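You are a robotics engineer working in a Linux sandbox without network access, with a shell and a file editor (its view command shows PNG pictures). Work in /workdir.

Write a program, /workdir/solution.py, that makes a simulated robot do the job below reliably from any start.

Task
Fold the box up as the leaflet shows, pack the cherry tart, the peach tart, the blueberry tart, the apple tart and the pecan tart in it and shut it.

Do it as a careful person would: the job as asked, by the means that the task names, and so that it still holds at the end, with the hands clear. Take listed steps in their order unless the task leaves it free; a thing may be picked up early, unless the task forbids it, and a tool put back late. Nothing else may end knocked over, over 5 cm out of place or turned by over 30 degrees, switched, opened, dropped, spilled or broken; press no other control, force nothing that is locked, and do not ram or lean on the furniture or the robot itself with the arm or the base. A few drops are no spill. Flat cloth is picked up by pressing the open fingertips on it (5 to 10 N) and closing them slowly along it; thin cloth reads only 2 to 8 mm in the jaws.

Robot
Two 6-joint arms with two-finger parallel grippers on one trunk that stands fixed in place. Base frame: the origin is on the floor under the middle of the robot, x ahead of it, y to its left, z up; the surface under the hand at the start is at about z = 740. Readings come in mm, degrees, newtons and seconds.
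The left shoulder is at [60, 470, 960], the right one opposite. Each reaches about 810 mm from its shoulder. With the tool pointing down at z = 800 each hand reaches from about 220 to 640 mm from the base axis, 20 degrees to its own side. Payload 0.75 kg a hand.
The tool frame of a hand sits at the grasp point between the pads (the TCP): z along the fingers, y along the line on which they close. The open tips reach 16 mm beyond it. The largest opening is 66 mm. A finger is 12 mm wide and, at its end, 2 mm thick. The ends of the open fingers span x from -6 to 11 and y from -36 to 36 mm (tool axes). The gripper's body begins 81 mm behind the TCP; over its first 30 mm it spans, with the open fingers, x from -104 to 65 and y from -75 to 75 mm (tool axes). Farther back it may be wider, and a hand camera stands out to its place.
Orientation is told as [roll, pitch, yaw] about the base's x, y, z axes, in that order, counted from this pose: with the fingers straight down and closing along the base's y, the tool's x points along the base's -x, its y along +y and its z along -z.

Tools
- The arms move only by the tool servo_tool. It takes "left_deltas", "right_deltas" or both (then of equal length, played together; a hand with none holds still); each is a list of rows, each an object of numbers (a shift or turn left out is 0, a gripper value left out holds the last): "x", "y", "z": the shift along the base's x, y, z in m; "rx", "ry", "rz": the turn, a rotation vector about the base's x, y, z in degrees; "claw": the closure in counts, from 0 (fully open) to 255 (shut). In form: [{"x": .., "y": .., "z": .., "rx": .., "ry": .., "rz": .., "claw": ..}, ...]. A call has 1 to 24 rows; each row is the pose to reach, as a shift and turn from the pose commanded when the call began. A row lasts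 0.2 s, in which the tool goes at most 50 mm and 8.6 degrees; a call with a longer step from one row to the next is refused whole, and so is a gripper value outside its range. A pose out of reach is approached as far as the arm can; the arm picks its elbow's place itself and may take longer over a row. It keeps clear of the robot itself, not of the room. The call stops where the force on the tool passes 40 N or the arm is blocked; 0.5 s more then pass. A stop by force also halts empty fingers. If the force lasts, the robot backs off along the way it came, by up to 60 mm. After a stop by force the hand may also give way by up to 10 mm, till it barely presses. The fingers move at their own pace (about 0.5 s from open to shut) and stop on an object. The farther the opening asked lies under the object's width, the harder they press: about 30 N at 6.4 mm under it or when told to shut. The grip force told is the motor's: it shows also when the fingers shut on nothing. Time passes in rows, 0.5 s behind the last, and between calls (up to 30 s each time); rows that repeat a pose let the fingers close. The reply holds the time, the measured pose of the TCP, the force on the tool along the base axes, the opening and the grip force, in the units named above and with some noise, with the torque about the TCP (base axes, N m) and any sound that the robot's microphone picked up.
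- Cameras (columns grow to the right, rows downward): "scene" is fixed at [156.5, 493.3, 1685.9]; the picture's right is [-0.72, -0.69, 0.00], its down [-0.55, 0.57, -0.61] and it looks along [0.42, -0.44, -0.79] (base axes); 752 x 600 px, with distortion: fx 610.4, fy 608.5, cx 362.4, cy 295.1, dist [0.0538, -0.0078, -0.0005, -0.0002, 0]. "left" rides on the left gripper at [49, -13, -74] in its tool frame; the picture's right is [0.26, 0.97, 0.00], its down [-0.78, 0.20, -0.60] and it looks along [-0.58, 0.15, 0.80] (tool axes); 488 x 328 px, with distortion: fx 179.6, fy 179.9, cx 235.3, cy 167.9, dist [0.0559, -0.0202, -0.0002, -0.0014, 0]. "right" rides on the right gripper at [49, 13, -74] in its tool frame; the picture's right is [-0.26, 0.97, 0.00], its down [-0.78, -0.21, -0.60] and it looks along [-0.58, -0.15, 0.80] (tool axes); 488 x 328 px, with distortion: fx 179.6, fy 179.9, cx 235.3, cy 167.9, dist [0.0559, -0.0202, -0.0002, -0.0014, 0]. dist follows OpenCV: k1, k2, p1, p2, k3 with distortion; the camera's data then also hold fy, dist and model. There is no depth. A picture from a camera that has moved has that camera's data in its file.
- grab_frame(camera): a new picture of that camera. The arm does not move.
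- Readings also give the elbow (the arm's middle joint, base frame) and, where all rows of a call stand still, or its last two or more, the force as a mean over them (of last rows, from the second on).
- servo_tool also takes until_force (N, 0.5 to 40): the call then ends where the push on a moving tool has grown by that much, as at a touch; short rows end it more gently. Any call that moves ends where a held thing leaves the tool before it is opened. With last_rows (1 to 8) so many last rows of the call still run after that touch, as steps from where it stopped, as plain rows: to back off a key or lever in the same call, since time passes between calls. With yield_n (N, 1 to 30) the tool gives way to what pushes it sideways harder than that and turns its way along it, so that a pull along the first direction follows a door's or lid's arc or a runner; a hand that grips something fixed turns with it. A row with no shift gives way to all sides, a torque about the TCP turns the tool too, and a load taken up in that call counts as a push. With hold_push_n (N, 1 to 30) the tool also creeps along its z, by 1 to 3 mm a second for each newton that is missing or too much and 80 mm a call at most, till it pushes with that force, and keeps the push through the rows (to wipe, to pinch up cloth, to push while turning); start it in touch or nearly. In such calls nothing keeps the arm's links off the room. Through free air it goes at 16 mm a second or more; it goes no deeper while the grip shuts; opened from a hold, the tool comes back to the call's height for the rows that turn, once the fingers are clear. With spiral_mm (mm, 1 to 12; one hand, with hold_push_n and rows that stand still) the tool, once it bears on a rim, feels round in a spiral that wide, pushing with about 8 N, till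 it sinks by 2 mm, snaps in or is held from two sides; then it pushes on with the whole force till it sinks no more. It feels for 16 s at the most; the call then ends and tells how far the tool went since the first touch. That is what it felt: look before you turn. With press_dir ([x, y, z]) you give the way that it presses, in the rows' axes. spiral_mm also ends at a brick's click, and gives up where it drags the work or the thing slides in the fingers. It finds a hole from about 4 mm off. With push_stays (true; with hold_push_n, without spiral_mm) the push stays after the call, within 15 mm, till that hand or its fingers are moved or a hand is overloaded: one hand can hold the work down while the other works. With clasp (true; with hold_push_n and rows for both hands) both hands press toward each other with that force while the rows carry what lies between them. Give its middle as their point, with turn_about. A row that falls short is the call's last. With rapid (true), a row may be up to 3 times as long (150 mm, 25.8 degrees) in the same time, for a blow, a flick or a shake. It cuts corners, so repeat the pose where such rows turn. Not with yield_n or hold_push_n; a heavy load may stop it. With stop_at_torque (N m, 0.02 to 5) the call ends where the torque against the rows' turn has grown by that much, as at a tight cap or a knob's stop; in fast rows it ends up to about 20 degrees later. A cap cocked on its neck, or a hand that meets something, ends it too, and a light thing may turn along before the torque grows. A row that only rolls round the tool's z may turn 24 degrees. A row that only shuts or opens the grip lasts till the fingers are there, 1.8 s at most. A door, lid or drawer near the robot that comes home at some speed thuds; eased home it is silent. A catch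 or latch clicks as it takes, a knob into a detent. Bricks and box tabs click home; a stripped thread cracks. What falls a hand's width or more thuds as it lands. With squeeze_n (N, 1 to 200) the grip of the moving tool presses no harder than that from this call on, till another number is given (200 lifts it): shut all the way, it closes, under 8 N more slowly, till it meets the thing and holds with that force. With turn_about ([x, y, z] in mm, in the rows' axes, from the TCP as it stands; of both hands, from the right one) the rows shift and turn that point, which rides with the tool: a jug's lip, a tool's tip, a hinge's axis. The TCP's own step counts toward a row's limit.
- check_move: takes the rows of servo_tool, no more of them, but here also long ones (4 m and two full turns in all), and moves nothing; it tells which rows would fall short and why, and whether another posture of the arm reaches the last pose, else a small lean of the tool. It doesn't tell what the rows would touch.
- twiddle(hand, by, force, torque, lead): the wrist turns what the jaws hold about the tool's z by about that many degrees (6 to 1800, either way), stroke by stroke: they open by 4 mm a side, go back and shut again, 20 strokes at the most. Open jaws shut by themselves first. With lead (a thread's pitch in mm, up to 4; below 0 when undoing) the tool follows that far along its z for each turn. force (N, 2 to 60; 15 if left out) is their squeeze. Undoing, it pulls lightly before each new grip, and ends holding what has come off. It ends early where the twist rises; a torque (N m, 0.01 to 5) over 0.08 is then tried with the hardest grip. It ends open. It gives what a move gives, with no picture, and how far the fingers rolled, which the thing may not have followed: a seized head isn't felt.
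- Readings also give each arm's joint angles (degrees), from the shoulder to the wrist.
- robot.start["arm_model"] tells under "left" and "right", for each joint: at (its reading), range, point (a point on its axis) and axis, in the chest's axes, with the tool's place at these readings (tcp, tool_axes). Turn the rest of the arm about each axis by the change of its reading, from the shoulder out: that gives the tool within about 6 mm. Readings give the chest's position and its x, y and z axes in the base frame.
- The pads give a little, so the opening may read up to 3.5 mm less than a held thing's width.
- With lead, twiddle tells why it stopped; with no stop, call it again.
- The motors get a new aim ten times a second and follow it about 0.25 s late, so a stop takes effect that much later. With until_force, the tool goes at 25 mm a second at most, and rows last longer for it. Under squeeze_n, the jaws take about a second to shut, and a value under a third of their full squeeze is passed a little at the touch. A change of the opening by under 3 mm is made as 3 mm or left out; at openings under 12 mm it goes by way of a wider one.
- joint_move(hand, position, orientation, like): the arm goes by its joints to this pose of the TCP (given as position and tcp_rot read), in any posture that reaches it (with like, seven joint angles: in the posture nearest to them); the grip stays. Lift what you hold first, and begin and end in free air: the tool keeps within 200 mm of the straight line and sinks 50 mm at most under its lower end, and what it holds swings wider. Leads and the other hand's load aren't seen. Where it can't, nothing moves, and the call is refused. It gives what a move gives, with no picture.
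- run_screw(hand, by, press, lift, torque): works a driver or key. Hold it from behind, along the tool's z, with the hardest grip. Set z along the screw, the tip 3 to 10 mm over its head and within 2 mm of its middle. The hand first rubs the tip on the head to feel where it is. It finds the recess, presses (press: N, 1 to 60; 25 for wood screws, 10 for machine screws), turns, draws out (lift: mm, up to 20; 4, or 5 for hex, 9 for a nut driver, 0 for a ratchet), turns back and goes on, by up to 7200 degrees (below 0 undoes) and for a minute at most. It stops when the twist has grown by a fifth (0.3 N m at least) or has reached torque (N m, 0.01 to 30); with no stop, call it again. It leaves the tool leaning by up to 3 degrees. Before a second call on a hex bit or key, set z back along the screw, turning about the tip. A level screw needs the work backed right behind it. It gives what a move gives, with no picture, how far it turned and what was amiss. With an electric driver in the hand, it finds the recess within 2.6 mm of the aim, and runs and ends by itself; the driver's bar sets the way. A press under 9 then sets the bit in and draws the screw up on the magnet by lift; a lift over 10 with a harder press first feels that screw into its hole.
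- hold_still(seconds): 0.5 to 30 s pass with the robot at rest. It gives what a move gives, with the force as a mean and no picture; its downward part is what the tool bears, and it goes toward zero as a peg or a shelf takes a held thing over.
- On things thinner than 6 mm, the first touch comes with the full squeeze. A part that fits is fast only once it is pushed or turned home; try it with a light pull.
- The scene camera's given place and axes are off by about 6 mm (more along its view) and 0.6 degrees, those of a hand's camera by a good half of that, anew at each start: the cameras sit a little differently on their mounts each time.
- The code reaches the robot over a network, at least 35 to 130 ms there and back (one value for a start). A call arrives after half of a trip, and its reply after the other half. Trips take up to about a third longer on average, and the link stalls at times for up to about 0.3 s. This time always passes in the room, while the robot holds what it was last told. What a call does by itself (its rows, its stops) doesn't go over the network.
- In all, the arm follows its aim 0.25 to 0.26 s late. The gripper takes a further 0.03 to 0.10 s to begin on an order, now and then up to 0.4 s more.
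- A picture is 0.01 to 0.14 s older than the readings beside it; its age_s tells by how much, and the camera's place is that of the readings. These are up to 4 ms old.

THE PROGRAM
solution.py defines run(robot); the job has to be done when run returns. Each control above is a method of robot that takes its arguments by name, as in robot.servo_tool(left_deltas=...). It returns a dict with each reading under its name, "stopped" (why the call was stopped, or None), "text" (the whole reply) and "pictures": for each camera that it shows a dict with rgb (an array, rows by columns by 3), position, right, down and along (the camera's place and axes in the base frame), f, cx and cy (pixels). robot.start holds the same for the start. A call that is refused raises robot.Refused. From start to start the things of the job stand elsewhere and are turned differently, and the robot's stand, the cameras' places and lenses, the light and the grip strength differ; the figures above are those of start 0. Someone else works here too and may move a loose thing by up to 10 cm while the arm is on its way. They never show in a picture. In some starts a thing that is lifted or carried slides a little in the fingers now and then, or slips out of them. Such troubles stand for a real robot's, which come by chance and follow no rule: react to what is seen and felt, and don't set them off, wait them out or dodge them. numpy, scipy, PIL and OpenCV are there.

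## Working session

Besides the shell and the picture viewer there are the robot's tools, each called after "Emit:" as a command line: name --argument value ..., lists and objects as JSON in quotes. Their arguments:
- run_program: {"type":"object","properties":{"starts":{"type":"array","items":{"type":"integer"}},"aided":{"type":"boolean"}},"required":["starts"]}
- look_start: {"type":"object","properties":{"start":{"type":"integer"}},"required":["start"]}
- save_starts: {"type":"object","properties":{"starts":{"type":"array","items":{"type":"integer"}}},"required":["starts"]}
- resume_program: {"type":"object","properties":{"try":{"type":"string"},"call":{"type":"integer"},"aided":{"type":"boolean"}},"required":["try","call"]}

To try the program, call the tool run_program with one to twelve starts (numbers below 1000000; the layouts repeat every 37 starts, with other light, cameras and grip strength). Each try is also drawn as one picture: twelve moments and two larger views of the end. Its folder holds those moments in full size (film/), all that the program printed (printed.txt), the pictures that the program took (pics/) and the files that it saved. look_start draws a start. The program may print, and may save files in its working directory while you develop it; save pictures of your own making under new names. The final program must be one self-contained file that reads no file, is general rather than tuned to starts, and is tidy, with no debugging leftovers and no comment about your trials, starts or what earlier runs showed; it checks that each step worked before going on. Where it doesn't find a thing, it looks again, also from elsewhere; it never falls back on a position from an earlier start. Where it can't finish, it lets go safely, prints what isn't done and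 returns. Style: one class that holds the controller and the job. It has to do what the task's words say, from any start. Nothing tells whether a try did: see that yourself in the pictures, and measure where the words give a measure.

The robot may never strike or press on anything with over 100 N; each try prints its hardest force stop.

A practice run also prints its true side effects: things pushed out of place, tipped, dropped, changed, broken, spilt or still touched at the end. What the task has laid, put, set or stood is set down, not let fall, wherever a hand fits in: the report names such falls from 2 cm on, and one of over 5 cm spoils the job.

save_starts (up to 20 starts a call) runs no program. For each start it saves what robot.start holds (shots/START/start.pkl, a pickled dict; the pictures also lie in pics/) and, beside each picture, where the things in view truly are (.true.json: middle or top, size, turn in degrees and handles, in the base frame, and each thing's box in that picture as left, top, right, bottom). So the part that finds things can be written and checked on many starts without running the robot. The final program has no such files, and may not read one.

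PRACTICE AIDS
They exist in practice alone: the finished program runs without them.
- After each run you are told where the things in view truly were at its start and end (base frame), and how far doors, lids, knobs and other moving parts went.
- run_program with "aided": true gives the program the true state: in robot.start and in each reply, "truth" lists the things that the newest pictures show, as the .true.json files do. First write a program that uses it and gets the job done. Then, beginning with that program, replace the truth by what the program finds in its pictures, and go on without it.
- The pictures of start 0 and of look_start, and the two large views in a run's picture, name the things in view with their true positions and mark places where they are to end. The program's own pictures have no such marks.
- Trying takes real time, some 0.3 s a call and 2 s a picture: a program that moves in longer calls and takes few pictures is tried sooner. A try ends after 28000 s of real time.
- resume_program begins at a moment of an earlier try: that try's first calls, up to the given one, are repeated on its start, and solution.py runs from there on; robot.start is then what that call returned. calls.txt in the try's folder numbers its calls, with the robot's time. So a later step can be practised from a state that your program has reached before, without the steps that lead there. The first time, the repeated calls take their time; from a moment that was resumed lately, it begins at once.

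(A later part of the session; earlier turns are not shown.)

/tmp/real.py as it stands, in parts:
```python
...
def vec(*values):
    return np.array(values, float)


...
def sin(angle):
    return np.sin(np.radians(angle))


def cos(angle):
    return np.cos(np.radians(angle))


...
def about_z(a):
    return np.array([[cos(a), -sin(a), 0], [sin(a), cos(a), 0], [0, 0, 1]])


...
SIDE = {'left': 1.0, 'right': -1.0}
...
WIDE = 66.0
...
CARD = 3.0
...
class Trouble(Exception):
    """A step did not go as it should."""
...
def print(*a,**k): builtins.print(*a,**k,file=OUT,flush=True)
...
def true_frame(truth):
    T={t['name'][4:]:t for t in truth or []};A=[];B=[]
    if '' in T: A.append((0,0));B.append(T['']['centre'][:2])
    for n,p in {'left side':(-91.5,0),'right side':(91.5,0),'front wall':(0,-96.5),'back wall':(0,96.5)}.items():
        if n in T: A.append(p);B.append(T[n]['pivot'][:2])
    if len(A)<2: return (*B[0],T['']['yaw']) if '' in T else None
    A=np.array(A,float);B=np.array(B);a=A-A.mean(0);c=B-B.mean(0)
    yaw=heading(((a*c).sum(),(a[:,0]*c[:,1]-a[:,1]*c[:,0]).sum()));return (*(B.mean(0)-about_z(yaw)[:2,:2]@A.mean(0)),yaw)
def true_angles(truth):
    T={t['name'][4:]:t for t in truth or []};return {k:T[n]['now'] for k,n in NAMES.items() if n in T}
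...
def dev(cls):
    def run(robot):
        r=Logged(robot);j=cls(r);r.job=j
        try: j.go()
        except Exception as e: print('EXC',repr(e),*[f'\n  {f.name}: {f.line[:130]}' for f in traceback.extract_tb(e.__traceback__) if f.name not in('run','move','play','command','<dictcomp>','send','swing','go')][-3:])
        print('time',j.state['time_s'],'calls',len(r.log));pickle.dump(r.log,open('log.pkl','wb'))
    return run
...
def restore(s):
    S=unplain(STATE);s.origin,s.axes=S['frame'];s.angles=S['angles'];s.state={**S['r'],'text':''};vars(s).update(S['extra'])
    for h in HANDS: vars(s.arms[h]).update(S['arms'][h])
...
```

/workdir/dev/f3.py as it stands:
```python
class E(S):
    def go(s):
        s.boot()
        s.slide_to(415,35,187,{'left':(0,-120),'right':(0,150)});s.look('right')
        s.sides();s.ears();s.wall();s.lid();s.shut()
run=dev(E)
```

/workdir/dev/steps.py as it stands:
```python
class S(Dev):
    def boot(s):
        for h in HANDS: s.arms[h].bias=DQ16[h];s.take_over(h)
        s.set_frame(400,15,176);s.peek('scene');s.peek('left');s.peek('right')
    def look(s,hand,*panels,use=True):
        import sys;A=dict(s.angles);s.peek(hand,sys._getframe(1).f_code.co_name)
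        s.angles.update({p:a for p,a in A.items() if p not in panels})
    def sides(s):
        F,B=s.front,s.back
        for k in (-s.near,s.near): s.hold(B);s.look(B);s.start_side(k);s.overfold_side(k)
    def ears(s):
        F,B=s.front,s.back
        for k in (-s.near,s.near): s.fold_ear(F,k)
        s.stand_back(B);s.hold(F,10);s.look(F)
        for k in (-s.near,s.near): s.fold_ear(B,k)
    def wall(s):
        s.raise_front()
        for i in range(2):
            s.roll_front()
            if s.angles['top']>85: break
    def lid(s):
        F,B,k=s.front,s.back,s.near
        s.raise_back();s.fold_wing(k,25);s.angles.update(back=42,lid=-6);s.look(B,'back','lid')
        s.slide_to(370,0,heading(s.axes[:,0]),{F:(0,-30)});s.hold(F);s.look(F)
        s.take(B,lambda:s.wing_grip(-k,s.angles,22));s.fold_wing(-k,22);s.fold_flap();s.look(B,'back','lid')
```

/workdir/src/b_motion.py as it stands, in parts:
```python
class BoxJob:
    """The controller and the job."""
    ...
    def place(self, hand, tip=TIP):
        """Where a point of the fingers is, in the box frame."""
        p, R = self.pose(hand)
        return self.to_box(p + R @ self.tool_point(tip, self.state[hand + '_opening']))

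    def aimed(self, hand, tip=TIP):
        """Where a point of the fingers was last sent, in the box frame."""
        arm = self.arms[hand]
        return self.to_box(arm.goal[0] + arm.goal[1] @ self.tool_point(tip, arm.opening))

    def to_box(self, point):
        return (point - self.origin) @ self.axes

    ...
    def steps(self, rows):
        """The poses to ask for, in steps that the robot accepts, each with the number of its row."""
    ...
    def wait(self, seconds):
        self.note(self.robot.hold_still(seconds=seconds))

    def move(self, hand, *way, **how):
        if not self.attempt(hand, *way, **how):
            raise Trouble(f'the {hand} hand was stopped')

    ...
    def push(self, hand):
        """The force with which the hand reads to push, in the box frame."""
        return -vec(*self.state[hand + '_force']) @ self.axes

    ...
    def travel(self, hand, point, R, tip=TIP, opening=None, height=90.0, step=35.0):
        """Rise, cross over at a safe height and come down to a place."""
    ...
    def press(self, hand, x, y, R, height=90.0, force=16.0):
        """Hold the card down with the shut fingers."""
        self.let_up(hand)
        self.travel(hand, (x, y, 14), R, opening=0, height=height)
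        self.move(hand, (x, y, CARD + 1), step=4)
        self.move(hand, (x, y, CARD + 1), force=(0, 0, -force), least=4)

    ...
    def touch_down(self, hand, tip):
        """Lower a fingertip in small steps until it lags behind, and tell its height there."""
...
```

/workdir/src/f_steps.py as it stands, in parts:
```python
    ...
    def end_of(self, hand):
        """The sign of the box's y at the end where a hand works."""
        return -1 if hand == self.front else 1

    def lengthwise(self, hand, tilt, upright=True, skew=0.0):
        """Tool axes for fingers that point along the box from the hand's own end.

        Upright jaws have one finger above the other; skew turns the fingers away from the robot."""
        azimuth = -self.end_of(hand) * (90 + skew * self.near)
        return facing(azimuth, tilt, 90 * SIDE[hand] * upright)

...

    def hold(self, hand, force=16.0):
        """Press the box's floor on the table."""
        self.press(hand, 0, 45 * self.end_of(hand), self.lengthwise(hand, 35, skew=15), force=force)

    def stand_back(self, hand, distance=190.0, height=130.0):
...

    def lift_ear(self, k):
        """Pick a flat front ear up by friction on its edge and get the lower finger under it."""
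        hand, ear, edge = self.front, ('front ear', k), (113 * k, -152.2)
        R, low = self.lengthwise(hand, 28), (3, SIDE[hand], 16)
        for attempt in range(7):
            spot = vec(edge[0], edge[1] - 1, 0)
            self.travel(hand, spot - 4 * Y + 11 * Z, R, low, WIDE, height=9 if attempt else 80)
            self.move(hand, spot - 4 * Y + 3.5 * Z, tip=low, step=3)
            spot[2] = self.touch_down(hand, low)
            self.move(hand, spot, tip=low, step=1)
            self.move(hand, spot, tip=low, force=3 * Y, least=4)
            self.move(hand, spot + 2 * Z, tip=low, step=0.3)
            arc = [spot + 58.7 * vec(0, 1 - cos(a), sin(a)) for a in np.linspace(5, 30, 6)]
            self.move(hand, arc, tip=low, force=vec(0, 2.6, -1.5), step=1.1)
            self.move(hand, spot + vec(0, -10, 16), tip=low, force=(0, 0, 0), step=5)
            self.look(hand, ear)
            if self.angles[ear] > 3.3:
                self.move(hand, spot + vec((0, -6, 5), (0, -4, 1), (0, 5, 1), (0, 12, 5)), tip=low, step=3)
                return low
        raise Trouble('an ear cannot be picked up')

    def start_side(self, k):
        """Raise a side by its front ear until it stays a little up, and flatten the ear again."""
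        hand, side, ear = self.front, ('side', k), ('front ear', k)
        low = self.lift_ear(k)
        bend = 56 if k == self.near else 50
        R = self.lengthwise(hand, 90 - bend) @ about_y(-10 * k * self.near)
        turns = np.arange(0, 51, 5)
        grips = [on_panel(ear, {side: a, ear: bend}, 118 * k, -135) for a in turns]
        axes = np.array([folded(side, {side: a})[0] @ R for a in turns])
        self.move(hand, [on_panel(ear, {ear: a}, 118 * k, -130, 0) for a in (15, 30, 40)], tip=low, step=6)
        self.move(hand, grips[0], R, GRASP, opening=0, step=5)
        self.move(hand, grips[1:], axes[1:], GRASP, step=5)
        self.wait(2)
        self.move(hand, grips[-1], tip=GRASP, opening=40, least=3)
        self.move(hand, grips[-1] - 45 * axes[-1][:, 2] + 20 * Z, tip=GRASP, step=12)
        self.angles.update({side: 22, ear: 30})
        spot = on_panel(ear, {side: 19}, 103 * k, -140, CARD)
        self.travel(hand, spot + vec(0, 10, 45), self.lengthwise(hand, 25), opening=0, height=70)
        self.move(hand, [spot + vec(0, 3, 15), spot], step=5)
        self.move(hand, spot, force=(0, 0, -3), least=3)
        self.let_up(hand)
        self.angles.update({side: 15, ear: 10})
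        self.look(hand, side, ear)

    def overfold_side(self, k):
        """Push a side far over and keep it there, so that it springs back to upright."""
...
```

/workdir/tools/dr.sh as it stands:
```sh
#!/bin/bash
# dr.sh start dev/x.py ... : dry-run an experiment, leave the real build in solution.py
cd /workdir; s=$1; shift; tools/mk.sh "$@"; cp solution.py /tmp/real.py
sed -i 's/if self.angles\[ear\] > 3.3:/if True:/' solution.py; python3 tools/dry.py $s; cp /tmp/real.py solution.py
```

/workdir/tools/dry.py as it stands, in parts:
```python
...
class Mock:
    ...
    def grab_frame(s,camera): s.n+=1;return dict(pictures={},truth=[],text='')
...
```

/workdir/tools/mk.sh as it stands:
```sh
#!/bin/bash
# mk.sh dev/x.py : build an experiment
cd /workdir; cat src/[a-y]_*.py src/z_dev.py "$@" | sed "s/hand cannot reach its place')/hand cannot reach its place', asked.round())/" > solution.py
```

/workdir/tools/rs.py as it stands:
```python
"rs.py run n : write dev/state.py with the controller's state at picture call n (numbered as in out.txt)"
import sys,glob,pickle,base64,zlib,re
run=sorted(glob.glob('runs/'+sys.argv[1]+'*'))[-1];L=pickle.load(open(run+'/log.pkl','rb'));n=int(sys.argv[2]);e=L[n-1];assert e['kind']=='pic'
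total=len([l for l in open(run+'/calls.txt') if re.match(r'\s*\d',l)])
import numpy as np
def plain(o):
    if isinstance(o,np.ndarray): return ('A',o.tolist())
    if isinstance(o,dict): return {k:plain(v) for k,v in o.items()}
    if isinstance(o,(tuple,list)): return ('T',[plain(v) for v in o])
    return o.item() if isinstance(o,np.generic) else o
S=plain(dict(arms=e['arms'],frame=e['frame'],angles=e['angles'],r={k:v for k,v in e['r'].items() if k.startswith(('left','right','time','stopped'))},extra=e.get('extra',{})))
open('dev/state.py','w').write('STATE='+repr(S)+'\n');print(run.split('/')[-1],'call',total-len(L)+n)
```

Emit:
run_program --starts '[16]' --aided true

```text
start 16: the program ran to its end; ended at 330 s after 232 calls; force stops 0; side effects: tart box is still touched; picture: runs/046_start16/film.png
truly, at the start (base frame, mm): box middle [349.0, 18.0, 741.0], turned 176.0 degrees; cherry tart middle [596.0, -591.0, 760.0], turned 21.0 degrees; box inside top [349.0, 17.0, 743.0], turned 176.0 degrees; peach tart middle [568.0, -506.0, 760.0], turned 61.0 degrees; blueberry tart middle [531.0, -424.0, 760.0], turned 101.0 degrees; apple tart middle [508.0, 412.0, 760.0], turned 141.0 degrees; pecan tart middle [471.0, 499.0, 760.0], turned -179.0 degrees; box front wall middle [357.0, 139.0, 741.0], turned to -0.0 degrees (shut 90.0, open 0.0); box wall top middle [359.0, 166.0, 741.0], turned to -0.0 degrees (shut 90.0, open 0.0); box inner wall middle [361.0, 193.0, 741.0], turned to 0.0 degrees (shut 90.0, open 0.0); box right front ear middle [242.0, 149.0, 741.0], turned to -0.0 degrees (shut 90.0, open 0.0); box right side middle [233.0, 26.0, 741.0], turned to 0.0 degrees (shut 90.0, open 0.0); box left front ear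 middle [472.0, 133.0, 741.0], turned to -0.0 degrees (shut 90.0, open 0.0); box left side middle [464.0, 10.0, 741.0], turned to 0.0 degrees (shut 90.0, open 0.0); box back wall middle [340.0, -102.0, 741.0], turned to -0.0 degrees (shut 90.0, open 0.0); box lid flap middle [325.0, -328.0, 741.0], turned to 0.0 degrees (shut 90.0, open 0.0)
truly, at the end (base frame, mm): box middle [400.0, 27.0, 741.0], turned -172.0 degrees; cherry tart middle [596.0, -591.0, 760.0], turned 21.0 degrees; box inside top [401.0, 25.0, 743.0], turned -172.0 degrees; peach tart middle [568.0, -506.0, 760.0], turned 61.0 degrees; blueberry tart middle [531.0, -424.0, 760.0], turned 101.0 degrees; apple tart middle [508.0, 412.0, 760.0], turned 141.0 degrees; pecan tart middle [471.0, 499.0, 760.0], turned -179.0 degrees; box right front ear middle [269.0, 132.0, 742.0], turned to -0.0 degrees (shut 90.0, open 0.0); box back wall middle [417.0, -93.0, 741.0], turned to 0.0 degrees (shut 90.0, open 0.0); box left side middle [492.0, 40.0, 766.0], turned to 87.9 degrees (shut 90.0, open 0.0); box left back ear middle [516.0, -77.0, 765.0], turned to -15.7 degrees (shut 90.0, open 0.0); box wall top middle [380.0, 173.0, 742.0], turned to 0.3 degrees (shut 90.0, open 0.0); box front wall middle [383.0, 146.0, 742.0], turned to 0.0 degrees (shut 90.0, open 0.0); box inner wall middle [376.0, 200.0, 742.0], turned to 1.0 degrees (shut 90.0, open 0.0); box right side middle [286.0, 10.0, 741.0], turned to 0.0 degrees (shut 90.0, open 0.0); box right back ear middle [303.0, -109.0, 742.0], turned to 0.8 degrees (shut 90.0, open 0.0)
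truly, parts that move: box front wall turns from 90 (shut) to 0 (open) degrees: -0 at the start, -0 to -0 on the way, 0 at the end; box wall top turns from 90 (shut) to 0 (open) degrees: -0 at the start, -0 to 0.3 on the way, 0.3 at the end; box inner wall turns from 90 (shut) to 0 (open) degrees: 0 at the start, 0 to 1.1 on the way, 1 at the end; box right front ear turns from 90 (shut) to 0 (open) degrees: -0 at the start, -0 to 1.7 on the way, -0 at the end; box right side turns from 90 (shut) to 0 (open) degrees: 0 at the start, 0 to 0 on the way, 0 at the end; box left front ear turns from 90 (shut) to 0 (open) degrees: -0 at the start, -34 to 51.1 on the way, -6 at the end; box left side turns from 90 (shut) to 0 (open) degrees: 0 at the start, 0 to 147.9 on the way, 87.9 at the end; box back wall turns from 90 (shut) to 0 (open) degrees: -0 at the start, -0 to 0.1 on the way, 0 at the end
```

```bash
cd /workdir; cat $(ls -d runs/*|tail -1)/out.txt | awk '/slip_beneath/{f=1} f'
```

```text
(no output)
```

```bash
cd /workdir; cat $(ls -d runs/*|tail -1)/out.txt; cat > tools/er.py <<'E'
"er.py a b [hand=] [r=] : goal and error of the low fingertip in the box frame for calls a..b"
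import sys,glob,pickle
exec(open('src/a_head.py').read()+open('src/b_motion.py').read().split('class BoxJob')[-1].join(['','']) if 0 else open('src/a_head.py').read()+open('src/b_motion.py').read())
np.set_printoptions(precision=1,suppress=True,linewidth=200)
a=sys.argv[1:];kw=dict(x.split('=') for x in a if '=' in x);a=[int(x) for x in a if '=' not in x]
L=pickle.load(open(sorted(glob.glob('runs/'+kw.get('r','')+'*'))[-1]+'/log.pkl','rb'));h=kw.get('hand','left');tip=(3,int(kw.get('f',1)),16)
for n in range(a[0],a[1]+1):
    e=L[n-1]
    if e['kind']=='pic': print(n,'pic');continue
    j=BoxJob.__new__(BoxJob);j.state=e['r'];j.origin,j.axes=e['frame'];j.arms={k:SimpleNamespace(**v) for k,v in e['arms'].items()}
    print(n,'goal',j.aimed(h,tip),'at',j.place(h,tip),'ff',j.arms[h].force@j.axes,'push',j.push(h).round())
E
python3 tools/er.py 112 150
```

```text
[1 s ] (51.5 0.2 0.0) 
[2 l ] (0.0 0.0 0.0) 
[3 r ] (0.0 0.0 0.0) 
[19 r go] (8.4 0.3 -4.3) 
[25 r sides] (0.0 -0.5 -0.1) 
[43 l lift_ear] (0.0 0.8 -0.5) 
[60 l lift_ear] (0.0 0.6 -0.1) FE-=3
[77 l lift_ear] (0.0 0.0 0.0) FE-=17
[91 l start_side] (0.0 0.0 0.0) S-=16 FE-=10
[98 l overfold_side] (1.4 -0.6 0.3) S-=74 FE-=10
[101 l overfold_side] (3.2 -0.7 1.4) inner=1 S-=148 FE-=-34 BE-=-33
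[103 l overfold_side] (0.0 0.0 0.0) inner=1 S-=88 FE-=-6 BE-=-16 BE+=1
[111 r sides] (1.7 1.5 -0.0) inner=1 S-=88 FE-=-6 BE-=-16 BE+=1
[127 l lift_ear] (0.3 1.2 0.6) inner=1 S-=88 BE-=-16 BE+=1
[145 l lift_ear] (0.2 0.4 0.5) inner=1 S-=88 BE-=-16 BE+=1
[163 l lift_ear] (0.1 1.0 0.6) inner=1 S-=88 BE-=-16 BE+=1
[181 l lift_ear] (0.1 0.8 0.8) inner=1 S-=88 BE-=-16 BE+=1
[199 l lift_ear] (0.1 1.0 0.6) inner=1 S-=88 BE-=-16 BE+=1
[217 l lift_ear] (0.1 1.0 0.9) inner=1 S-=88 BE-=-16 BE+=1
[232 l lift_ear] (-0.3 0.4 0.3) inner=1 S-=88 BE-=-16 BE+=1
EXC Trouble('an ear cannot be picked up') 
  sides: for k in (-s.near,s.near): s.hold(B);s.look(B);s.start_side(k);s.overfold_side(k) 
  start_side: low = self.lift_ear(k) 
  lift_ear: raise Trouble('an ear cannot be picked up')
time 329.7 calls 232
112 goal [ 113.  -157.2   80. ] at [ 112.6 -155.5   80.6] ff [0. 0. 0.] push [ 4. -4.  2.]
113 goal [ 113.  -157.2   11. ] at [ 114.4 -158.1   11. ] ff [0. 0. 0.] push [ 0. -0. -2.]
114 goal [ 113.  -157.2    3.5] at [ 113.3 -157.4    4.1] ff [0. 0. 0.] push [-1.  1. -4.]
115 goal [ 113.  -157.2    3.5] at [ 113.4 -157.3    3.9] ff [0. 0. 0.] push [-1.  2. -2.]
116 goal [ 113.  -157.2    2.8] at [ 113.4 -157.3    3.9] ff [0. 0. 0.] push [-0.  2. -4.]
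117 goal [ 113.  -157.2    2.1] at [ 114.1 -156.4    2.6] ff [0. 0. 0.] push [-1.  3. -2.]
118 goal [ 113.  -157.2    1.4] at [ 114.1 -156.4    2.5] ff [0. 0. 0.] push [-0.  2. -2.]
119 goal [ 113.  -157.2    0.7] at [ 113.7 -155.8    2. ] ff [0. 0. 0.] push [-1.  2. -3.]
120 goal [ 113.  -157.2    0. ] at [ 114.1 -156.2    1. ] ff [0. 0. 0.] push [-3.  6. -7.]
121 goal [ 113.  -153.2    1. ] at [ 113.9 -153.9    1.3] ff [0. 0. 0.] push [-3.  6. -3.]
122 goal [ 113.  -153.2    1. ] at [ 113.7 -153.1    0.9] ff [0. 3. 0.] push [-4. 12. -6.]
123 goal [ 113.  -153.2    3. ] at [ 114.6 -151.3    2. ] ff [0. 3. 0.] push [3. 5. 5.]
124 goal [ 113.  -145.3   30.4] at [ 116.5 -146.9   18.6] ff [ 0.   2.6 -1.5] push [-0.  0.  4.]
125 goal [ 113.  -145.3   30.4] at [ 116.6 -140.6   31.7] ff [ 0.   2.6 -1.5] push [-1. -0.  5.]
126 goal [ 113.  -163.2   17. ] at [ 112.6 -163.1   17.2] ff [0. 0. 0.] push [ 0. -1. -2.]
127 pic
128 goal [ 113.  -157.2   11. ] at [ 113.6 -157.3   11.6] ff [0. 0. 0.] push [-2.  4. -2.]
129 goal [ 113.  -157.2    3.5] at [ 113.2 -155.8    4.3] ff [0. 0. 0.] push [-2.  4. -3.]
130 goal [ 113.  -157.2    3.5] at [ 113.  -155.5    4.3] ff [0. 0. 0.] push [-2.  3. -3.]
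131 goal [ 113.  -157.2    2.8] at [ 112.2 -155.     4.2] ff [0. 0. 0.] push [-2.  3. -3.]
132 goal [ 113.  -157.2    2.1] at [ 112.1 -154.9    4. ] ff [0. 0. 0.] push [-2.  4. -1.]
133 goal [ 113.  -157.2    1.4] at [ 112.4 -155.2    3. ] ff [0. 0. 0.] push [-3.  3. -3.]
134 goal [ 113.  -157.2    0.7] at [ 112.1 -154.8    3. ] ff [0. 0. 0.] push [-1.  2. -3.]
135 goal [ 113.  -157.2    0. ] at [ 112.  -154.3    2.2] ff [0. 0. 0.] push [-1.  3. -2.]
136 goal [ 113.  -157.2   -0.7] at [ 111.8 -154.1    1.1] ff [0. 0. 0.] push [-1.  1. -3.]
137 goal [ 113.  -157.2   -1.4] at [ 111.6 -153.8    0.7] ff [0. 0. 0.] push [-2.  3. -5.]
138 goal [ 113.  -157.2   -2.1] at [ 111.7 -153.8    0.7] ff [0. 0. 0.] push [-3.  6. -7.]
139 goal [ 113.  -153.2    0.7] at [ 111.6 -153.6    0.7] ff [0. 0. 0.] push [  1.   6. -10.]
140 goal [ 113.  -153.2    0.7] at [ 112.2 -153.3    0.8] ff [0. 3. 0.] push [2. 7. 0.]
141 goal [ 113.  -153.2    2.7] at [ 114.1 -153.     2.4] ff [0. 3. 0.] push [3. 3. 4.]
142 goal [ 113.  -145.3   30.1] at [ 116.7 -146.2   19.4] ff [ 0.   2.6 -1.5] push [-0.  1.  3.]
143 goal [ 113.  -145.3   30.1] at [ 116.3 -141.4   31.8] ff [ 0.   2.6 -1.5] push [ 0. -1.  4.]
144 goal [ 113.  -163.2   16.7] at [ 113.4 -162.4   19.1] ff [0. 0. 0.] push [ 0. -1. -2.]
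145 pic
146 goal [ 113.  -157.2   11. ] at [ 113.6 -156.7   12.1] ff [0. 0. 0.] push [-2.  3. -2.]
147 goal [ 113.  -157.2    3.5] at [ 113.2 -156.2    5.1] ff [0. 0. 0.] push [-2.  3. -3.]
148 goal [ 113.  -157.2    3.5] at [ 113.  -155.9    5.1] ff [0. 0. 0.] push [-2.  3. -2.]
149 goal [ 113.  -157.2    2.8] at [ 113.1 -155.7    4.1] ff [0. 0. 0.] push [-1.  4. -4.]
150 goal [ 113.  -157.2    2.1] at [ 112.5 -155.5    3. ] ff [0. 0. 0.] push [-2.  3. -3.]
```

```bash
cd /workdir; cat > dev/f4.py <<'E'
class E(S):
    def obs(s,h,tip,tag):
        r=s.robot.grab_frame(camera=h);A=true_angles(r['truth']);f=true_frame(r['truth'])
        e=s.to_box(vec(f[0],f[1],740)+about_z(f[2])@vec(113,-152.2,0))
        print(len(s.robot.log),tag,'goal',s.aimed(h,tip),'at',s.place(h,tip),'push',s.push(h).round(),'ear',A.get(('front ear',1)),'edge',e[:2])
    def go(s):
        s.restore();hand=s.front;k=1
        ear, edge = ('front ear', k), (113 * k, -152.2)
        R, low = s.lengthwise(hand, 28), (3, SIDE[hand], 16)
        for attempt in range(2):
            spot = vec(edge[0], edge[1] - 1, 0)
            s.travel(hand, spot - 4 * Y + 11 * Z, R, low, WIDE, height=9 if attempt else 80)
            s.move(hand, spot - 4 * Y + 3.5 * Z, tip=low, step=3)
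            spot[2] = s.touch_down(hand, low);s.obs(hand,low,'down')
            s.move(hand, spot, tip=low, step=1);s.obs(hand,low,'fwd')
            s.move(hand, spot, tip=low, force=(3+2*attempt) * Y, least=4);s.obs(hand,low,'push')
            for z in (.6,1.2,2,3,4.5,6,9,13):
                s.move(hand, spot + z * Z+(58.7-np.sqrt(58.7**2-z*z))*Y, tip=low, step=0.3 if z<2.1 else 1.1);s.obs(hand,low,z)
            s.move(hand, spot + vec(0, -10, 16), tip=low, force=(0, 0, 0), step=5);s.look(hand,ear)
run=dev(E)
E
python3 tools/rs.py 046 111; tools/mk.sh dev/state.py dev/steps.py dev/f4.py
```

```text
046_start16 call 111
```

Emit:
resume_program --try "046_start16" --call 111 --aided true

```text
start 16: the program ran to its end; ended at 222 s after 67 calls; force stops 0; side effects: tart box is still touched; picture: runs/047_start16/film.png
truly, at the start (base frame, mm): box middle [349.0, 18.0, 741.0], turned 176.0 degrees; cherry tart middle [596.0, -591.0, 760.0], turned 21.0 degrees; box inside top [349.0, 17.0, 743.0], turned 176.0 degrees; peach tart middle [568.0, -506.0, 760.0], turned 61.0 degrees; blueberry tart middle [531.0, -424.0, 760.0], turned 101.0 degrees; apple tart middle [508.0, 412.0, 760.0], turned 141.0 degrees; pecan tart middle [471.0, 499.0, 760.0], turned -179.0 degrees; box front wall middle [357.0, 139.0, 741.0], turned to -0.0 degrees (shut 90.0, open 0.0); box wall top middle [359.0, 166.0, 741.0], turned to -0.0 degrees (shut 90.0, open 0.0); box inner wall middle [361.0, 193.0, 741.0], turned to 0.0 degrees (shut 90.0, open 0.0); box right front ear middle [242.0, 149.0, 741.0], turned to -0.0 degrees (shut 90.0, open 0.0); box right side middle [233.0, 26.0, 741.0], turned to 0.0 degrees (shut 90.0, open 0.0);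 box left front ear middle [472.0, 133.0, 741.0], turned to -0.0 degrees (shut 90.0, open 0.0); box left side middle [464.0, 10.0, 741.0], turned to 0.0 degrees (shut 90.0, open 0.0); box back wall middle [340.0, -102.0, 741.0], turned to -0.0 degrees (shut 90.0, open 0.0); box lid flap middle [325.0, -328.0, 741.0], turned to 0.0 degrees (shut 90.0, open 0.0)
truly, at the end (base frame, mm): box middle [400.0, 29.0, 741.0], turned -174.0 degrees; cherry tart middle [596.0, -591.0, 760.0], turned 21.0 degrees; box inside top [400.0, 27.0, 743.0], turned -174.0 degrees; peach tart middle [568.0, -506.0, 760.0], turned 61.0 degrees; blueberry tart middle [531.0, -424.0, 760.0], turned 101.0 degrees; apple tart middle [508.0, 412.0, 760.0], turned 141.0 degrees; pecan tart middle [471.0, 499.0, 760.0], turned -179.0 degrees; box right front ear middle [272.0, 138.0, 742.0], turned to -0.0 degrees (shut 90.0, open 0.0); box back wall middle [413.0, -91.0, 741.0], turned to 0.0 degrees (shut 90.0, open 0.0); box left side middle [492.0, 39.0, 766.0], turned to 87.9 degrees (shut 90.0, open 0.0); box wall top middle [384.0, 176.0, 742.0], turned to 0.3 degrees (shut 90.0, open 0.0); box front wall middle [387.0, 149.0, 742.0], turned to 0.0 degrees (shut 90.0, open 0.0); box left back ear middle [512.0, -79.0, 765.0], turned to -15.7 degrees (shut 90.0, open 0.0); box inner wall middle [381.0, 203.0, 742.0], turned to 1.1 degrees (shut 90.0, open 0.0); box right side middle [285.0, 17.0, 742.0], turned to 0.0 degrees (shut 90.0, open 0.0); box right back ear middle [298.0, -103.0, 742.0], turned to 0.8 degrees (shut 90.0, open 0.0)
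truly, parts that move: box front wall turns from 90 (shut) to 0 (open) degrees: -0 at the start, -0 to -0 on the way, 0 at the end; box wall top turns from 90 (shut) to 0 (open) degrees: -0 at the start, -0 to 0.3 on the way, 0.3 at the end; box inner wall turns from 90 (shut) to 0 (open) degrees: 0 at the start, 0 to 1.1 on the way, 1.1 at the end; box right front ear turns from 90 (shut) to 0 (open) degrees: -0 at the start, -0 to 10.6 on the way, -0 at the end; box right side turns from 90 (shut) to 0 (open) degrees: 0 at the start, 0 to 0 on the way, 0 at the end; box left front ear turns from 90 (shut) to 0 (open) degrees: -0 at the start, -34 to 51.1 on the way, -6 at the end; box left side turns from 90 (shut) to 0 (open) degrees: 0 at the start, 0 to 147.9 on the way, 87.9 at the end; box back wall turns from 90 (shut) to 0 (open) degrees: -0 at the start, -0 to 0.1 on the way, 0 at the end
```

```bash
cd /workdir; cat $(ls -d runs/*|tail -1)/out.txt
```

```text
11 down goal [ 113.5 -156.5    0.9] at [ 113.5 -156.5    0.9] push [-3.  6. -8.] ear 0.0 edge [ 115.1 -150.2]
13 fwd goal [ 113.  -153.2    0.9] at [ 113.3 -152.5    1.1] push [-3.  4. -2.] ear 0.0 edge [ 115.1 -150.2]
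15 push goal [ 113.  -153.2    0.9] at [ 112.9 -151.7    1. ] push [ -2.  12. -10.] ear -0.0 edge [ 115.1 -150.2]
17 0.6 goal [ 113.  -153.2    1.5] at [ 113.4 -151.1    1. ] push [2. 4. 3.] ear 0.2 edge [ 115.1 -149.8]
19 1.2 goal [ 113.  -153.2    2.1] at [ 114.3 -150.     2.1] push [2. 5. 3.] ear 1.0 edge [ 116.5 -148. ]
21 2 goal [ 113.  -153.2    2.9] at [ 114.3 -149.9    2.6] push [2. 4. 5.] ear 1.4 edge [ 116.6 -147.8]
23 3 goal [ 113.  -153.1    3.9] at [ 114.6 -149.5    3.8] push [4. 4. 5.] ear 2.8 edge [ 116.6 -147.8]
25 4.5 goal [ 113.  -153.     5.4] at [ 114.5 -149.5    5.3] push [3. 4. 4.] ear 4.3 edge [ 116.6 -147.8]
27 6 goal [ 113.  -152.9    6.9] at [ 114.8 -149.2    7.6] push [1. 3. 3.] ear 6.4 edge [ 116.6 -147.8]
29 9 goal [ 113.  -152.5    9.9] at [ 114.8 -148.6   12.1] push [2. 3. 4.] ear 10.6 edge [ 116.6 -147.8]
31 13 goal [ 113.  -151.7   13.9] at [ 116.6 -146.3   15.7] push [0. 1. 3.] ear -0.0 edge [ 116.6 -147.8]
[33 l go] (1.6 2.9 0.8) inner=1 S-=88 BE-=-16 BE+=1
45 down goal [ 111.9 -153.8    1. ] at [ 111.9 -153.8    1. ] push [ -3.   8. -10.] ear -0.0 edge [ 113.2 -152.2]
47 fwd goal [ 113.  -153.2    1. ] at [ 111.8 -153.8    1. ] push [ 2.  4. -8.] ear -0.0 edge [ 113.  -152.2]
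49 push goal [ 113.  -153.2    1. ] at [ 115.2 -152.8    0.9] push [ 4.  8. -4.] ear -0.0 edge [ 114.4 -151.2]
51 0.6 goal [ 113.  -153.2    1.6] at [ 120.  -150.8    1.4] push [-0.  9.  2.] ear 0.4 edge [ 117.1 -148.8]
53 1.2 goal [ 113.  -153.2    2.2] at [ 120.5 -149.8    2.2] push [3. 4. 4.] ear 1.0 edge [ 117.1 -148.8]
55 2 goal [ 113.  -153.2    3. ] at [ 120.6 -149.6    2.6] push [2. 3. 4.] ear 1.6 edge [ 117.5 -148.3]
57 3 goal [ 113.  -153.1    4. ] at [ 120.6 -149.6    3.2] push [2. 5. 4.] ear 2.2 edge [ 117.7 -148. ]
59 4.5 goal [ 113.  -153.     5.5] at [ 120.7 -149.5    5.4] push [2. 4. 4.] ear 4.1 edge [ 117.7 -147.8]
61 6 goal [ 113.  -152.9    7. ] at [ 120.9 -149.1    7.6] push [1. 4. 3.] ear 6.2 edge [ 117.7 -147.8]
63 9 goal [ 113.  -152.5   10. ] at [ 120.7 -145.8   12.2] push [ 0. -0.  3.] ear -0.0 edge [ 118.8 -146.6]
65 13 goal [ 113.  -151.7   14. ] at [ 119.8 -142.6   17.6] push [-1. -0.  4.] ear -0.0 edge [ 118.8 -146.6]
[67 l go] (1.0 1.9 1.8) inner=1 S-=88 BE-=-16 BE+=1
time 221.9 calls 67
```

```bash
cd /workdir; cat > dev/f4.py <<'E'
class E(S):
    def obs(s,h,tip):
        r=s.robot.grab_frame(camera=h);A=true_angles(r['truth']);a=A.get(('front ear',1),-9)
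        return '%.1f/%.1f'%(a,s.place(h,tip)[2]-58.7*sin(a))
    def go(s):
        s.restore();hand=s.front;k=1
        s.press(s.back,70,30,s.lengthwise(s.back,35,skew=15));s.look(s.back)
        ear, edge = ('front ear', k), (113 * k, -152.2)
        low = (3, SIDE[hand], 16)
        for i,(tilt,f,step) in enumerate(((28,3,1.1),(6,3,1.1),(15,3,1.1),(42,3,1.1),(6,5,1.1),(28,5,1.1),(6,3,3),(28,3,3))):
            R=s.lengthwise(hand,tilt)
            spot = vec(edge[0], edge[1] - 1, 0)
            s.travel(hand, spot - 4 * Y + 11 * Z, R, low, WIDE, height=9 if i else 80)
            s.move(hand, spot - 4 * Y + 3.5 * Z, tip=low, step=3)
            spot[2] = s.touch_down(hand, low)
            s.move(hand, spot, tip=low, step=1)
            s.move(hand, spot, tip=low, force=f * Y, least=4);o=[s.obs(hand,low)]
            s.move(hand, spot + 2 * Z, tip=low, step=0.3);o.append(s.obs(hand,low))
            s.move(hand, spot + vec(0,1,10), tip=low, step=step)
            for t in (0,.5,.5,1,2,4):
                if t: s.wait(t)
                o.append(s.obs(hand,low))
                if float(o[-1].split('/')[0])<1: break
            print(tilt,f,step,*o)
            s.move(hand, spot + vec(0, -10, 16), tip=low, force=(0, 0, 0), step=5);s.look(hand,ear)
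run=dev(E)
E
python3 tools/rs.py 046 111; tools/mk.sh dev/state.py dev/steps.py dev/f4.py
```

```text
046_start16 call 111
```

Emit:
resume_program --try "046_start16" --call 111 --aided true

```text
start 16: the program ran to its end; ended at 413 s after 228 calls; force stops 0; side effects: tart box is still touched; picture: runs/048_start16/film.png
truly, at the start (base frame, mm): box middle [349.0, 18.0, 741.0], turned 176.0 degrees; cherry tart middle [596.0, -591.0, 760.0], turned 21.0 degrees; box inside top [349.0, 17.0, 743.0], turned 176.0 degrees; peach tart middle [568.0, -506.0, 760.0], turned 61.0 degrees; blueberry tart middle [531.0, -424.0, 760.0], turned 101.0 degrees; apple tart middle [508.0, 412.0, 760.0], turned 141.0 degrees; pecan tart middle [471.0, 499.0, 760.0], turned -179.0 degrees; box front wall middle [357.0, 139.0, 741.0], turned to -0.0 degrees (shut 90.0, open 0.0); box wall top middle [359.0, 166.0, 741.0], turned to -0.0 degrees (shut 90.0, open 0.0); box inner wall middle [361.0, 193.0, 741.0], turned to 0.0 degrees (shut 90.0, open 0.0); box right front ear middle [242.0, 149.0, 741.0], turned to -0.0 degrees (shut 90.0, open 0.0); box right side middle [233.0, 26.0, 741.0], turned to 0.0 degrees (shut 90.0, open 0.0); box left front ear middle [472.0, 133.0, 741.0], turned to -0.0 degrees (shut 90.0, open 0.0); box left side middle [464.0, 10.0, 741.0], turned to 0.0 degrees (shut 90.0, open 0.0); box back wall middle [340.0, -102.0, 741.0], turned to -0.0 degrees (shut 90.0, open 0.0); box lid flap middle [325.0, -328.0, 741.0], turned to 0.0 degrees (shut 90.0, open 0.0)
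truly, at the end (base frame, mm): box middle [402.0, 31.0, 741.0], turned -173.0 degrees; cherry tart middle [596.0, -591.0, 760.0], turned 21.0 degrees; box inside top [402.0, 29.0, 743.0], turned -173.0 degrees; peach tart middle [568.0, -506.0, 760.0], turned 61.0 degrees; blueberry tart middle [531.0, -424.0, 760.0], turned 101.0 degrees; apple tart middle [508.0, 412.0, 760.0], turned 141.0 degrees; pecan tart middle [471.0, 499.0, 760.0], turned -179.0 degrees; box right front ear middle [273.0, 138.0, 742.0], turned to 0.0 degrees (shut 90.0, open 0.0); box right side middle [287.0, 16.0, 741.0], turned to 0.0 degrees (shut 90.0, open 0.0); box right back ear middle [302.0, -103.0, 742.0], turned to 0.7 degrees (shut 90.0, open 0.0); box back wall middle [417.0, -89.0, 741.0], turned to 0.0 degrees (shut 90.0, open 0.0); box wall top middle [384.0, 178.0, 742.0], turned to 0.3 degrees (shut 90.0, open 0.0); box front wall middle [387.0, 150.0, 742.0], turned to 0.0 degrees (shut 90.0, open 0.0); box inner wall middle [381.0, 204.0, 742.0], turned to 1.0 degrees (shut 90.0, open 0.0); box left side middle [494.0, 42.0, 766.0], turned to 87.9 degrees (shut 90.0, open 0.0); box left back ear middle [516.0, -75.0, 765.0], turned to -15.7 degrees (shut 90.0, open 0.0)
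truly, parts that move: box front wall turns from 90 (shut) to 0 (open) degrees: -0 at the start, -0 to -0 on the way, 0 at the end; box wall top turns from 90 (shut) to 0 (open) degrees: -0 at the start, -0 to 0.3 on the way, 0.3 at the end; box inner wall turns from 90 (shut) to 0 (open) degrees: 0 at the start, 0 to 1.1 on the way, 1 at the end; box right front ear turns from 90 (shut) to 0 (open) degrees: -0 at the start, -0 to 11.9 on the way, 0 at the end; box right side turns from 90 (shut) to 0 (open) degrees: 0 at the start, 0 to 0 on the way, 0 at the end; box left front ear turns from 90 (shut) to 0 (open) degrees: -0 at the start, -6 to -0 on the way, -5.9 at the end; box left side turns from 90 (shut) to 0 (open) degrees: 0 at the start, 0 to 88 on the way, 87.9 at the end; box back wall turns from 90 (shut) to 0 (open) degrees: -0 at the start, -0 to -0 on the way, 0 at the end
```

```bash
cd /workdir; cat $(ls -d runs/*|tail -1)/out.txt
```

```text
[8 r go] (1.9 1.7 -0.0) inner=1 S-=88 FE-=-6 BE+=1
28 3 1.1 -0.0/0.8 0.3/0.7 10.1/1.2 10.3/1.2 10.5/1.2 10.8/1.1 11.2/1.1 11.9/1.3
[38 l go] (0.1 1.4 0.5) inner=1 S-=88 BE-=-16 BE+=1
6 3 1.1 -0.0/0.0 0.3/0.1 8.3/0.2 8.7/0.2 9.1/0.1 9.6/0.1 10.2/0.2 11.0/0.4
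[68 l go] (-0.4 0.6 0.3) inner=1 S-=88 FE-=-6 BE-=-16 BE+=1
15 3 1.1 -0.0/0.9 0.3/0.9 6.7/0.9 7.0/0.9 7.3/0.9 7.7/0.9 8.9/0.8 9.8/0.8
[95 l go] (-0.4 0.0 0.3) inner=1 S-=88 FE-=-6 BE-=-16 BE+=1
42 3 1.1 0.0/1.0 0.1/1.2 8.7/1.7 -0.0/12.4
[115 l go] (-0.2 0.2 0.3) inner=1 S-=88 BE-=-16 BE+=1
6 5 1.1 -0.0/-0.2 0.2/-0.2 5.9/0.1 6.4/0.1 6.7/0.1 7.1/0.2 7.7/-0.1 8.7/-0.1
[144 l go] (-0.8 0.3 0.3) inner=1 S-=88 FE-=-6 BE-=-16 BE+=1
28 5 1.1 0.0/0.8 0.7/0.9 7.0/1.2 7.4/1.2 7.6/1.0 7.9/0.9 8.4/1.0 9.2/0.9
[171 l go] (-0.0 -0.4 1.2) inner=1 S-=88 FE-=-6 BE-=-16 BE+=1
6 3 3 -0.0/-0.1 0.3/-0.0 7.2/0.1 7.7/0.1 8.1/-0.0 8.6/-0.0 9.2/0.2 10.0/0.5
[200 l go] (-0.0 -0.2 0.0) inner=1 S-=88 FE-=-6 BE-=-16 BE+=1
28 3 3 -0.0/0.8 0.7/0.8 9.4/1.1 9.8/0.9 10.0/1.0 10.3/1.0 10.7/1.0 11.3/1.1
[228 l go] (-0.0 -0.2 0.6) inner=1 S-=88 FE-=-6 BE-=-16
time 412.7 calls 228
```

```bash
cd /workdir
python3 - <<'E'
s=open('/workdir/src/f_steps.py').read()
a=s.index("    def lift_ear(");b=s.index('    def start_side(')
s=s[:a]+'''    def lift_ear(self, k):
        """Pick a flat front ear up by friction on its edge and get the lower finger under it."""
        hand, ear, edge = self.front, ('front ear', k), (113 * k, -152.2)
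        low = (3, SIDE[hand], 16)
        for attempt in range(6):
            spot = vec(edge[0], edge[1] - 1, 0)
            self.travel(hand, spot - 5 * Y + 11 * Z, self.lengthwise(hand, 9), low, WIDE, height=9 if attempt else 80)
            self.move(hand, spot - 5 * Y + 3 * Z, tip=low, step=3)
            spot[2] = self.touch_down(hand, low)
            self.move(hand, spot, tip=low, step=1)
            self.move(hand, spot, tip=low, force=3.5 * Y, least=4)
            self.move(hand, spot + 2 * Z, tip=low, step=0.3)
            arc = [spot + 58.7 * vec(0, 1 - cos(a), sin(a)) for a in np.linspace(5, 32, 5)]
            self.move(hand, arc, tip=low, force=vec(0, 2.6, -1), step=1.7)
            self.wait(1)
            self.move(hand, spot + vec(0, -12, 20), self.lengthwise(hand, 30), low, force=(0, 0, 0), step=5)
            self.look(hand, ear)
            if self.angles[ear] > 5:
                self.move(hand, spot + vec((0, -7, 6), (0, -4, 2), (0, 5, 2), (0, 12, 5)), tip=low, step=3)
                return low
        raise Trouble('an ear cannot be picked up')

'''+s[b:]
s=s.replace('''    def hold(self, hand, force=16.0):
        """Press the box's floor on the table."""
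        self.press(hand, 0, 45 * self.end_of(hand), self.lengthwise(hand, 35, skew=15), force=force)
''','''    def hold(self, hand, force=16.0, x=0.0):
        """Press the box's floor on the table."""
        spot = vec(x, 45 * self.end_of(hand), CARD)
        there = np.linalg.norm(self.aimed(hand) - spot) < 80 and np.any(self.arms[hand].force)
        self.press(hand, *spot[:2], self.lengthwise(hand, 35, skew=15), 14 if there else 90, force)
''')
open('/workdir/src/f_steps.py','w').write(s)
s=open('/workdir/dev/steps.py').read()
s=s.replace("s.hold(B);s.look(B);s.start_side(k);s.overfold_side(k)","s.hold(B,x=55*k);s.look(B);s.start_side(k);s.hold(B);s.overfold_side(k)");open('/workdir/dev/steps.py','w').write(s)
E
sed -i 's/> 3.3:/> 5:/' tools/dr.sh; sed -i "s/'run')\]$/'run','attempt','follow','steps')]/" tools/dry.py; tools/dr.sh 16 dev/steps.py dev/f3.py
```

```text
63 {'zr': -4} let_up : self.move(hand, here + Z, force=(0, 0, 0), least=3)
81 {'zr': 3} let_up : self.move(hand, here + Z, force=(0, 0, 0), least=3)
158 {'zr': 3} let_up : self.move(hand, here + Z, force=(0, 0, 0), least=3)
213 {'gap': 18} roll_front : self.attempt(hand, arc[-3:], axes[-3:], high, gapes[-3:], force=(0, 0, 0), step=5)
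228 {'gap': 18} roll_front : self.attempt(hand, arc[-3:], axes[-3:], high, gapes[-3:], force=(0, 0, 0), step=5)
240 {'zr': 3} let_up : self.move(hand, here + Z, force=(0, 0, 0), least=3)
calls 361 time 595
```

Emit:
run_program --starts '[16]' --aided true

```text
start 16: the program ran to its end; ended at 432 s after 251 calls; force stops 0; side effects: tart box right dust is still touched; tart box inner is still touched; picture: runs/049_start16/film.png
truly, at the start (base frame, mm): box middle [349.0, 18.0, 741.0], turned 176.0 degrees; cherry tart middle [596.0, -591.0, 760.0], turned 21.0 degrees; box inside top [349.0, 17.0, 743.0], turned 176.0 degrees; peach tart middle [568.0, -506.0, 760.0], turned 61.0 degrees; blueberry tart middle [531.0, -424.0, 760.0], turned 101.0 degrees; apple tart middle [508.0, 412.0, 760.0], turned 141.0 degrees; pecan tart middle [471.0, 499.0, 760.0], turned -179.0 degrees; box front wall middle [357.0, 139.0, 741.0], turned to -0.0 degrees (shut 90.0, open 0.0); box wall top middle [359.0, 166.0, 741.0], turned to -0.0 degrees (shut 90.0, open 0.0); box inner wall middle [361.0, 193.0, 741.0], turned to 0.0 degrees (shut 90.0, open 0.0); box right front ear middle [242.0, 149.0, 741.0], turned to -0.0 degrees (shut 90.0, open 0.0); box right side middle [233.0, 26.0, 741.0], turned to 0.0 degrees (shut 90.0, open 0.0); box left front ear middle [472.0, 133.0, 741.0], turned to -0.0 degrees (shut 90.0, open 0.0); box left side middle [464.0, 10.0, 741.0], turned to 0.0 degrees (shut 90.0, open 0.0); box back wall middle [340.0, -102.0, 741.0], turned to -0.0 degrees (shut 90.0, open 0.0); box lid flap middle [325.0, -328.0, 741.0], turned to 0.0 degrees (shut 90.0, open 0.0)
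truly, at the end (base frame, mm): box middle [403.0, 36.0, 742.0], turned -177.0 degrees; cherry tart middle [596.0, -591.0, 760.0], turned 21.0 degrees; box inside top [403.0, 34.0, 743.0], turned -177.0 degrees; peach tart middle [568.0, -506.0, 760.0], turned 61.0 degrees; blueberry tart middle [531.0, -424.0, 760.0], turned 101.0 degrees; apple tart middle [508.0, 412.0, 760.0], turned 141.0 degrees; pecan tart middle [471.0, 499.0, 760.0], turned -179.0 degrees; box right lid wing middle [308.0, -157.0, 851.0], turned to 0.9 degrees (shut 90.0, open 0.0); box inner wall middle [397.0, 143.0, 787.0], turned to 75.2 degrees (shut 90.0, open 0.0); box front wall middle [397.0, 150.0, 759.0], turned to 45.3 degrees (shut 90.0, open 0.0); box left front ear middle [461.0, 127.0, 765.0], turned to 101.2 degrees (shut 90.0, open 0.0); box right front ear middle [336.0, 121.0, 765.0], turned to 99.0 degrees (shut 90.0, open 0.0); box wall top middle [396.0, 166.0, 779.0], turned to 49.3 degrees (shut 90.0, open 0.0); box left side middle [494.0, 41.0, 766.0], turned to 90.3 degrees (shut 90.0, open 0.0); box right side middle [312.0, 31.0, 766.0], turned to 90.9 degrees (shut 90.0, open 0.0); box lid flap middle [417.0, -215.0, 938.0], turned to 0.1 degrees (shut 90.0, open 0.0)
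truly, parts that move: box front wall turns from 90 (shut) to 0 (open) degrees: -0 at the start, -0 to 90.2 on the way, 45.3 at the end; box wall top turns from 90 (shut) to 0 (open) degrees: -0 at the start, -0 to 97.6 on the way, 49.3 at the end; box inner wall turns from 90 (shut) to 0 (open) degrees: 0 at the start, 0 to 108.9 on the way, 75.2 at the end; box right front ear turns from 90 (shut) to 0 (open) degrees: -0 at the start, -49.2 to 148.1 on the way, 99 at the end; box right side turns from 90 (shut) to 0 (open) degrees: 0 at the start, 0 to 151.7 on the way, 90.9 at the end; box left front ear turns from 90 (shut) to 0 (open) degrees: -0 at the start, -33.1 to 151 on the way, 101.2 at the end; box left side turns from 90 (shut) to 0 (open) degrees: 0 at the start, 0 to 147.6 on the way, 90.3 at the end; box back wall turns from 90 (shut) to 0 (open) degrees: -0 at the start, -0.7 to 8.1 on the way, 5.8 at the end
```

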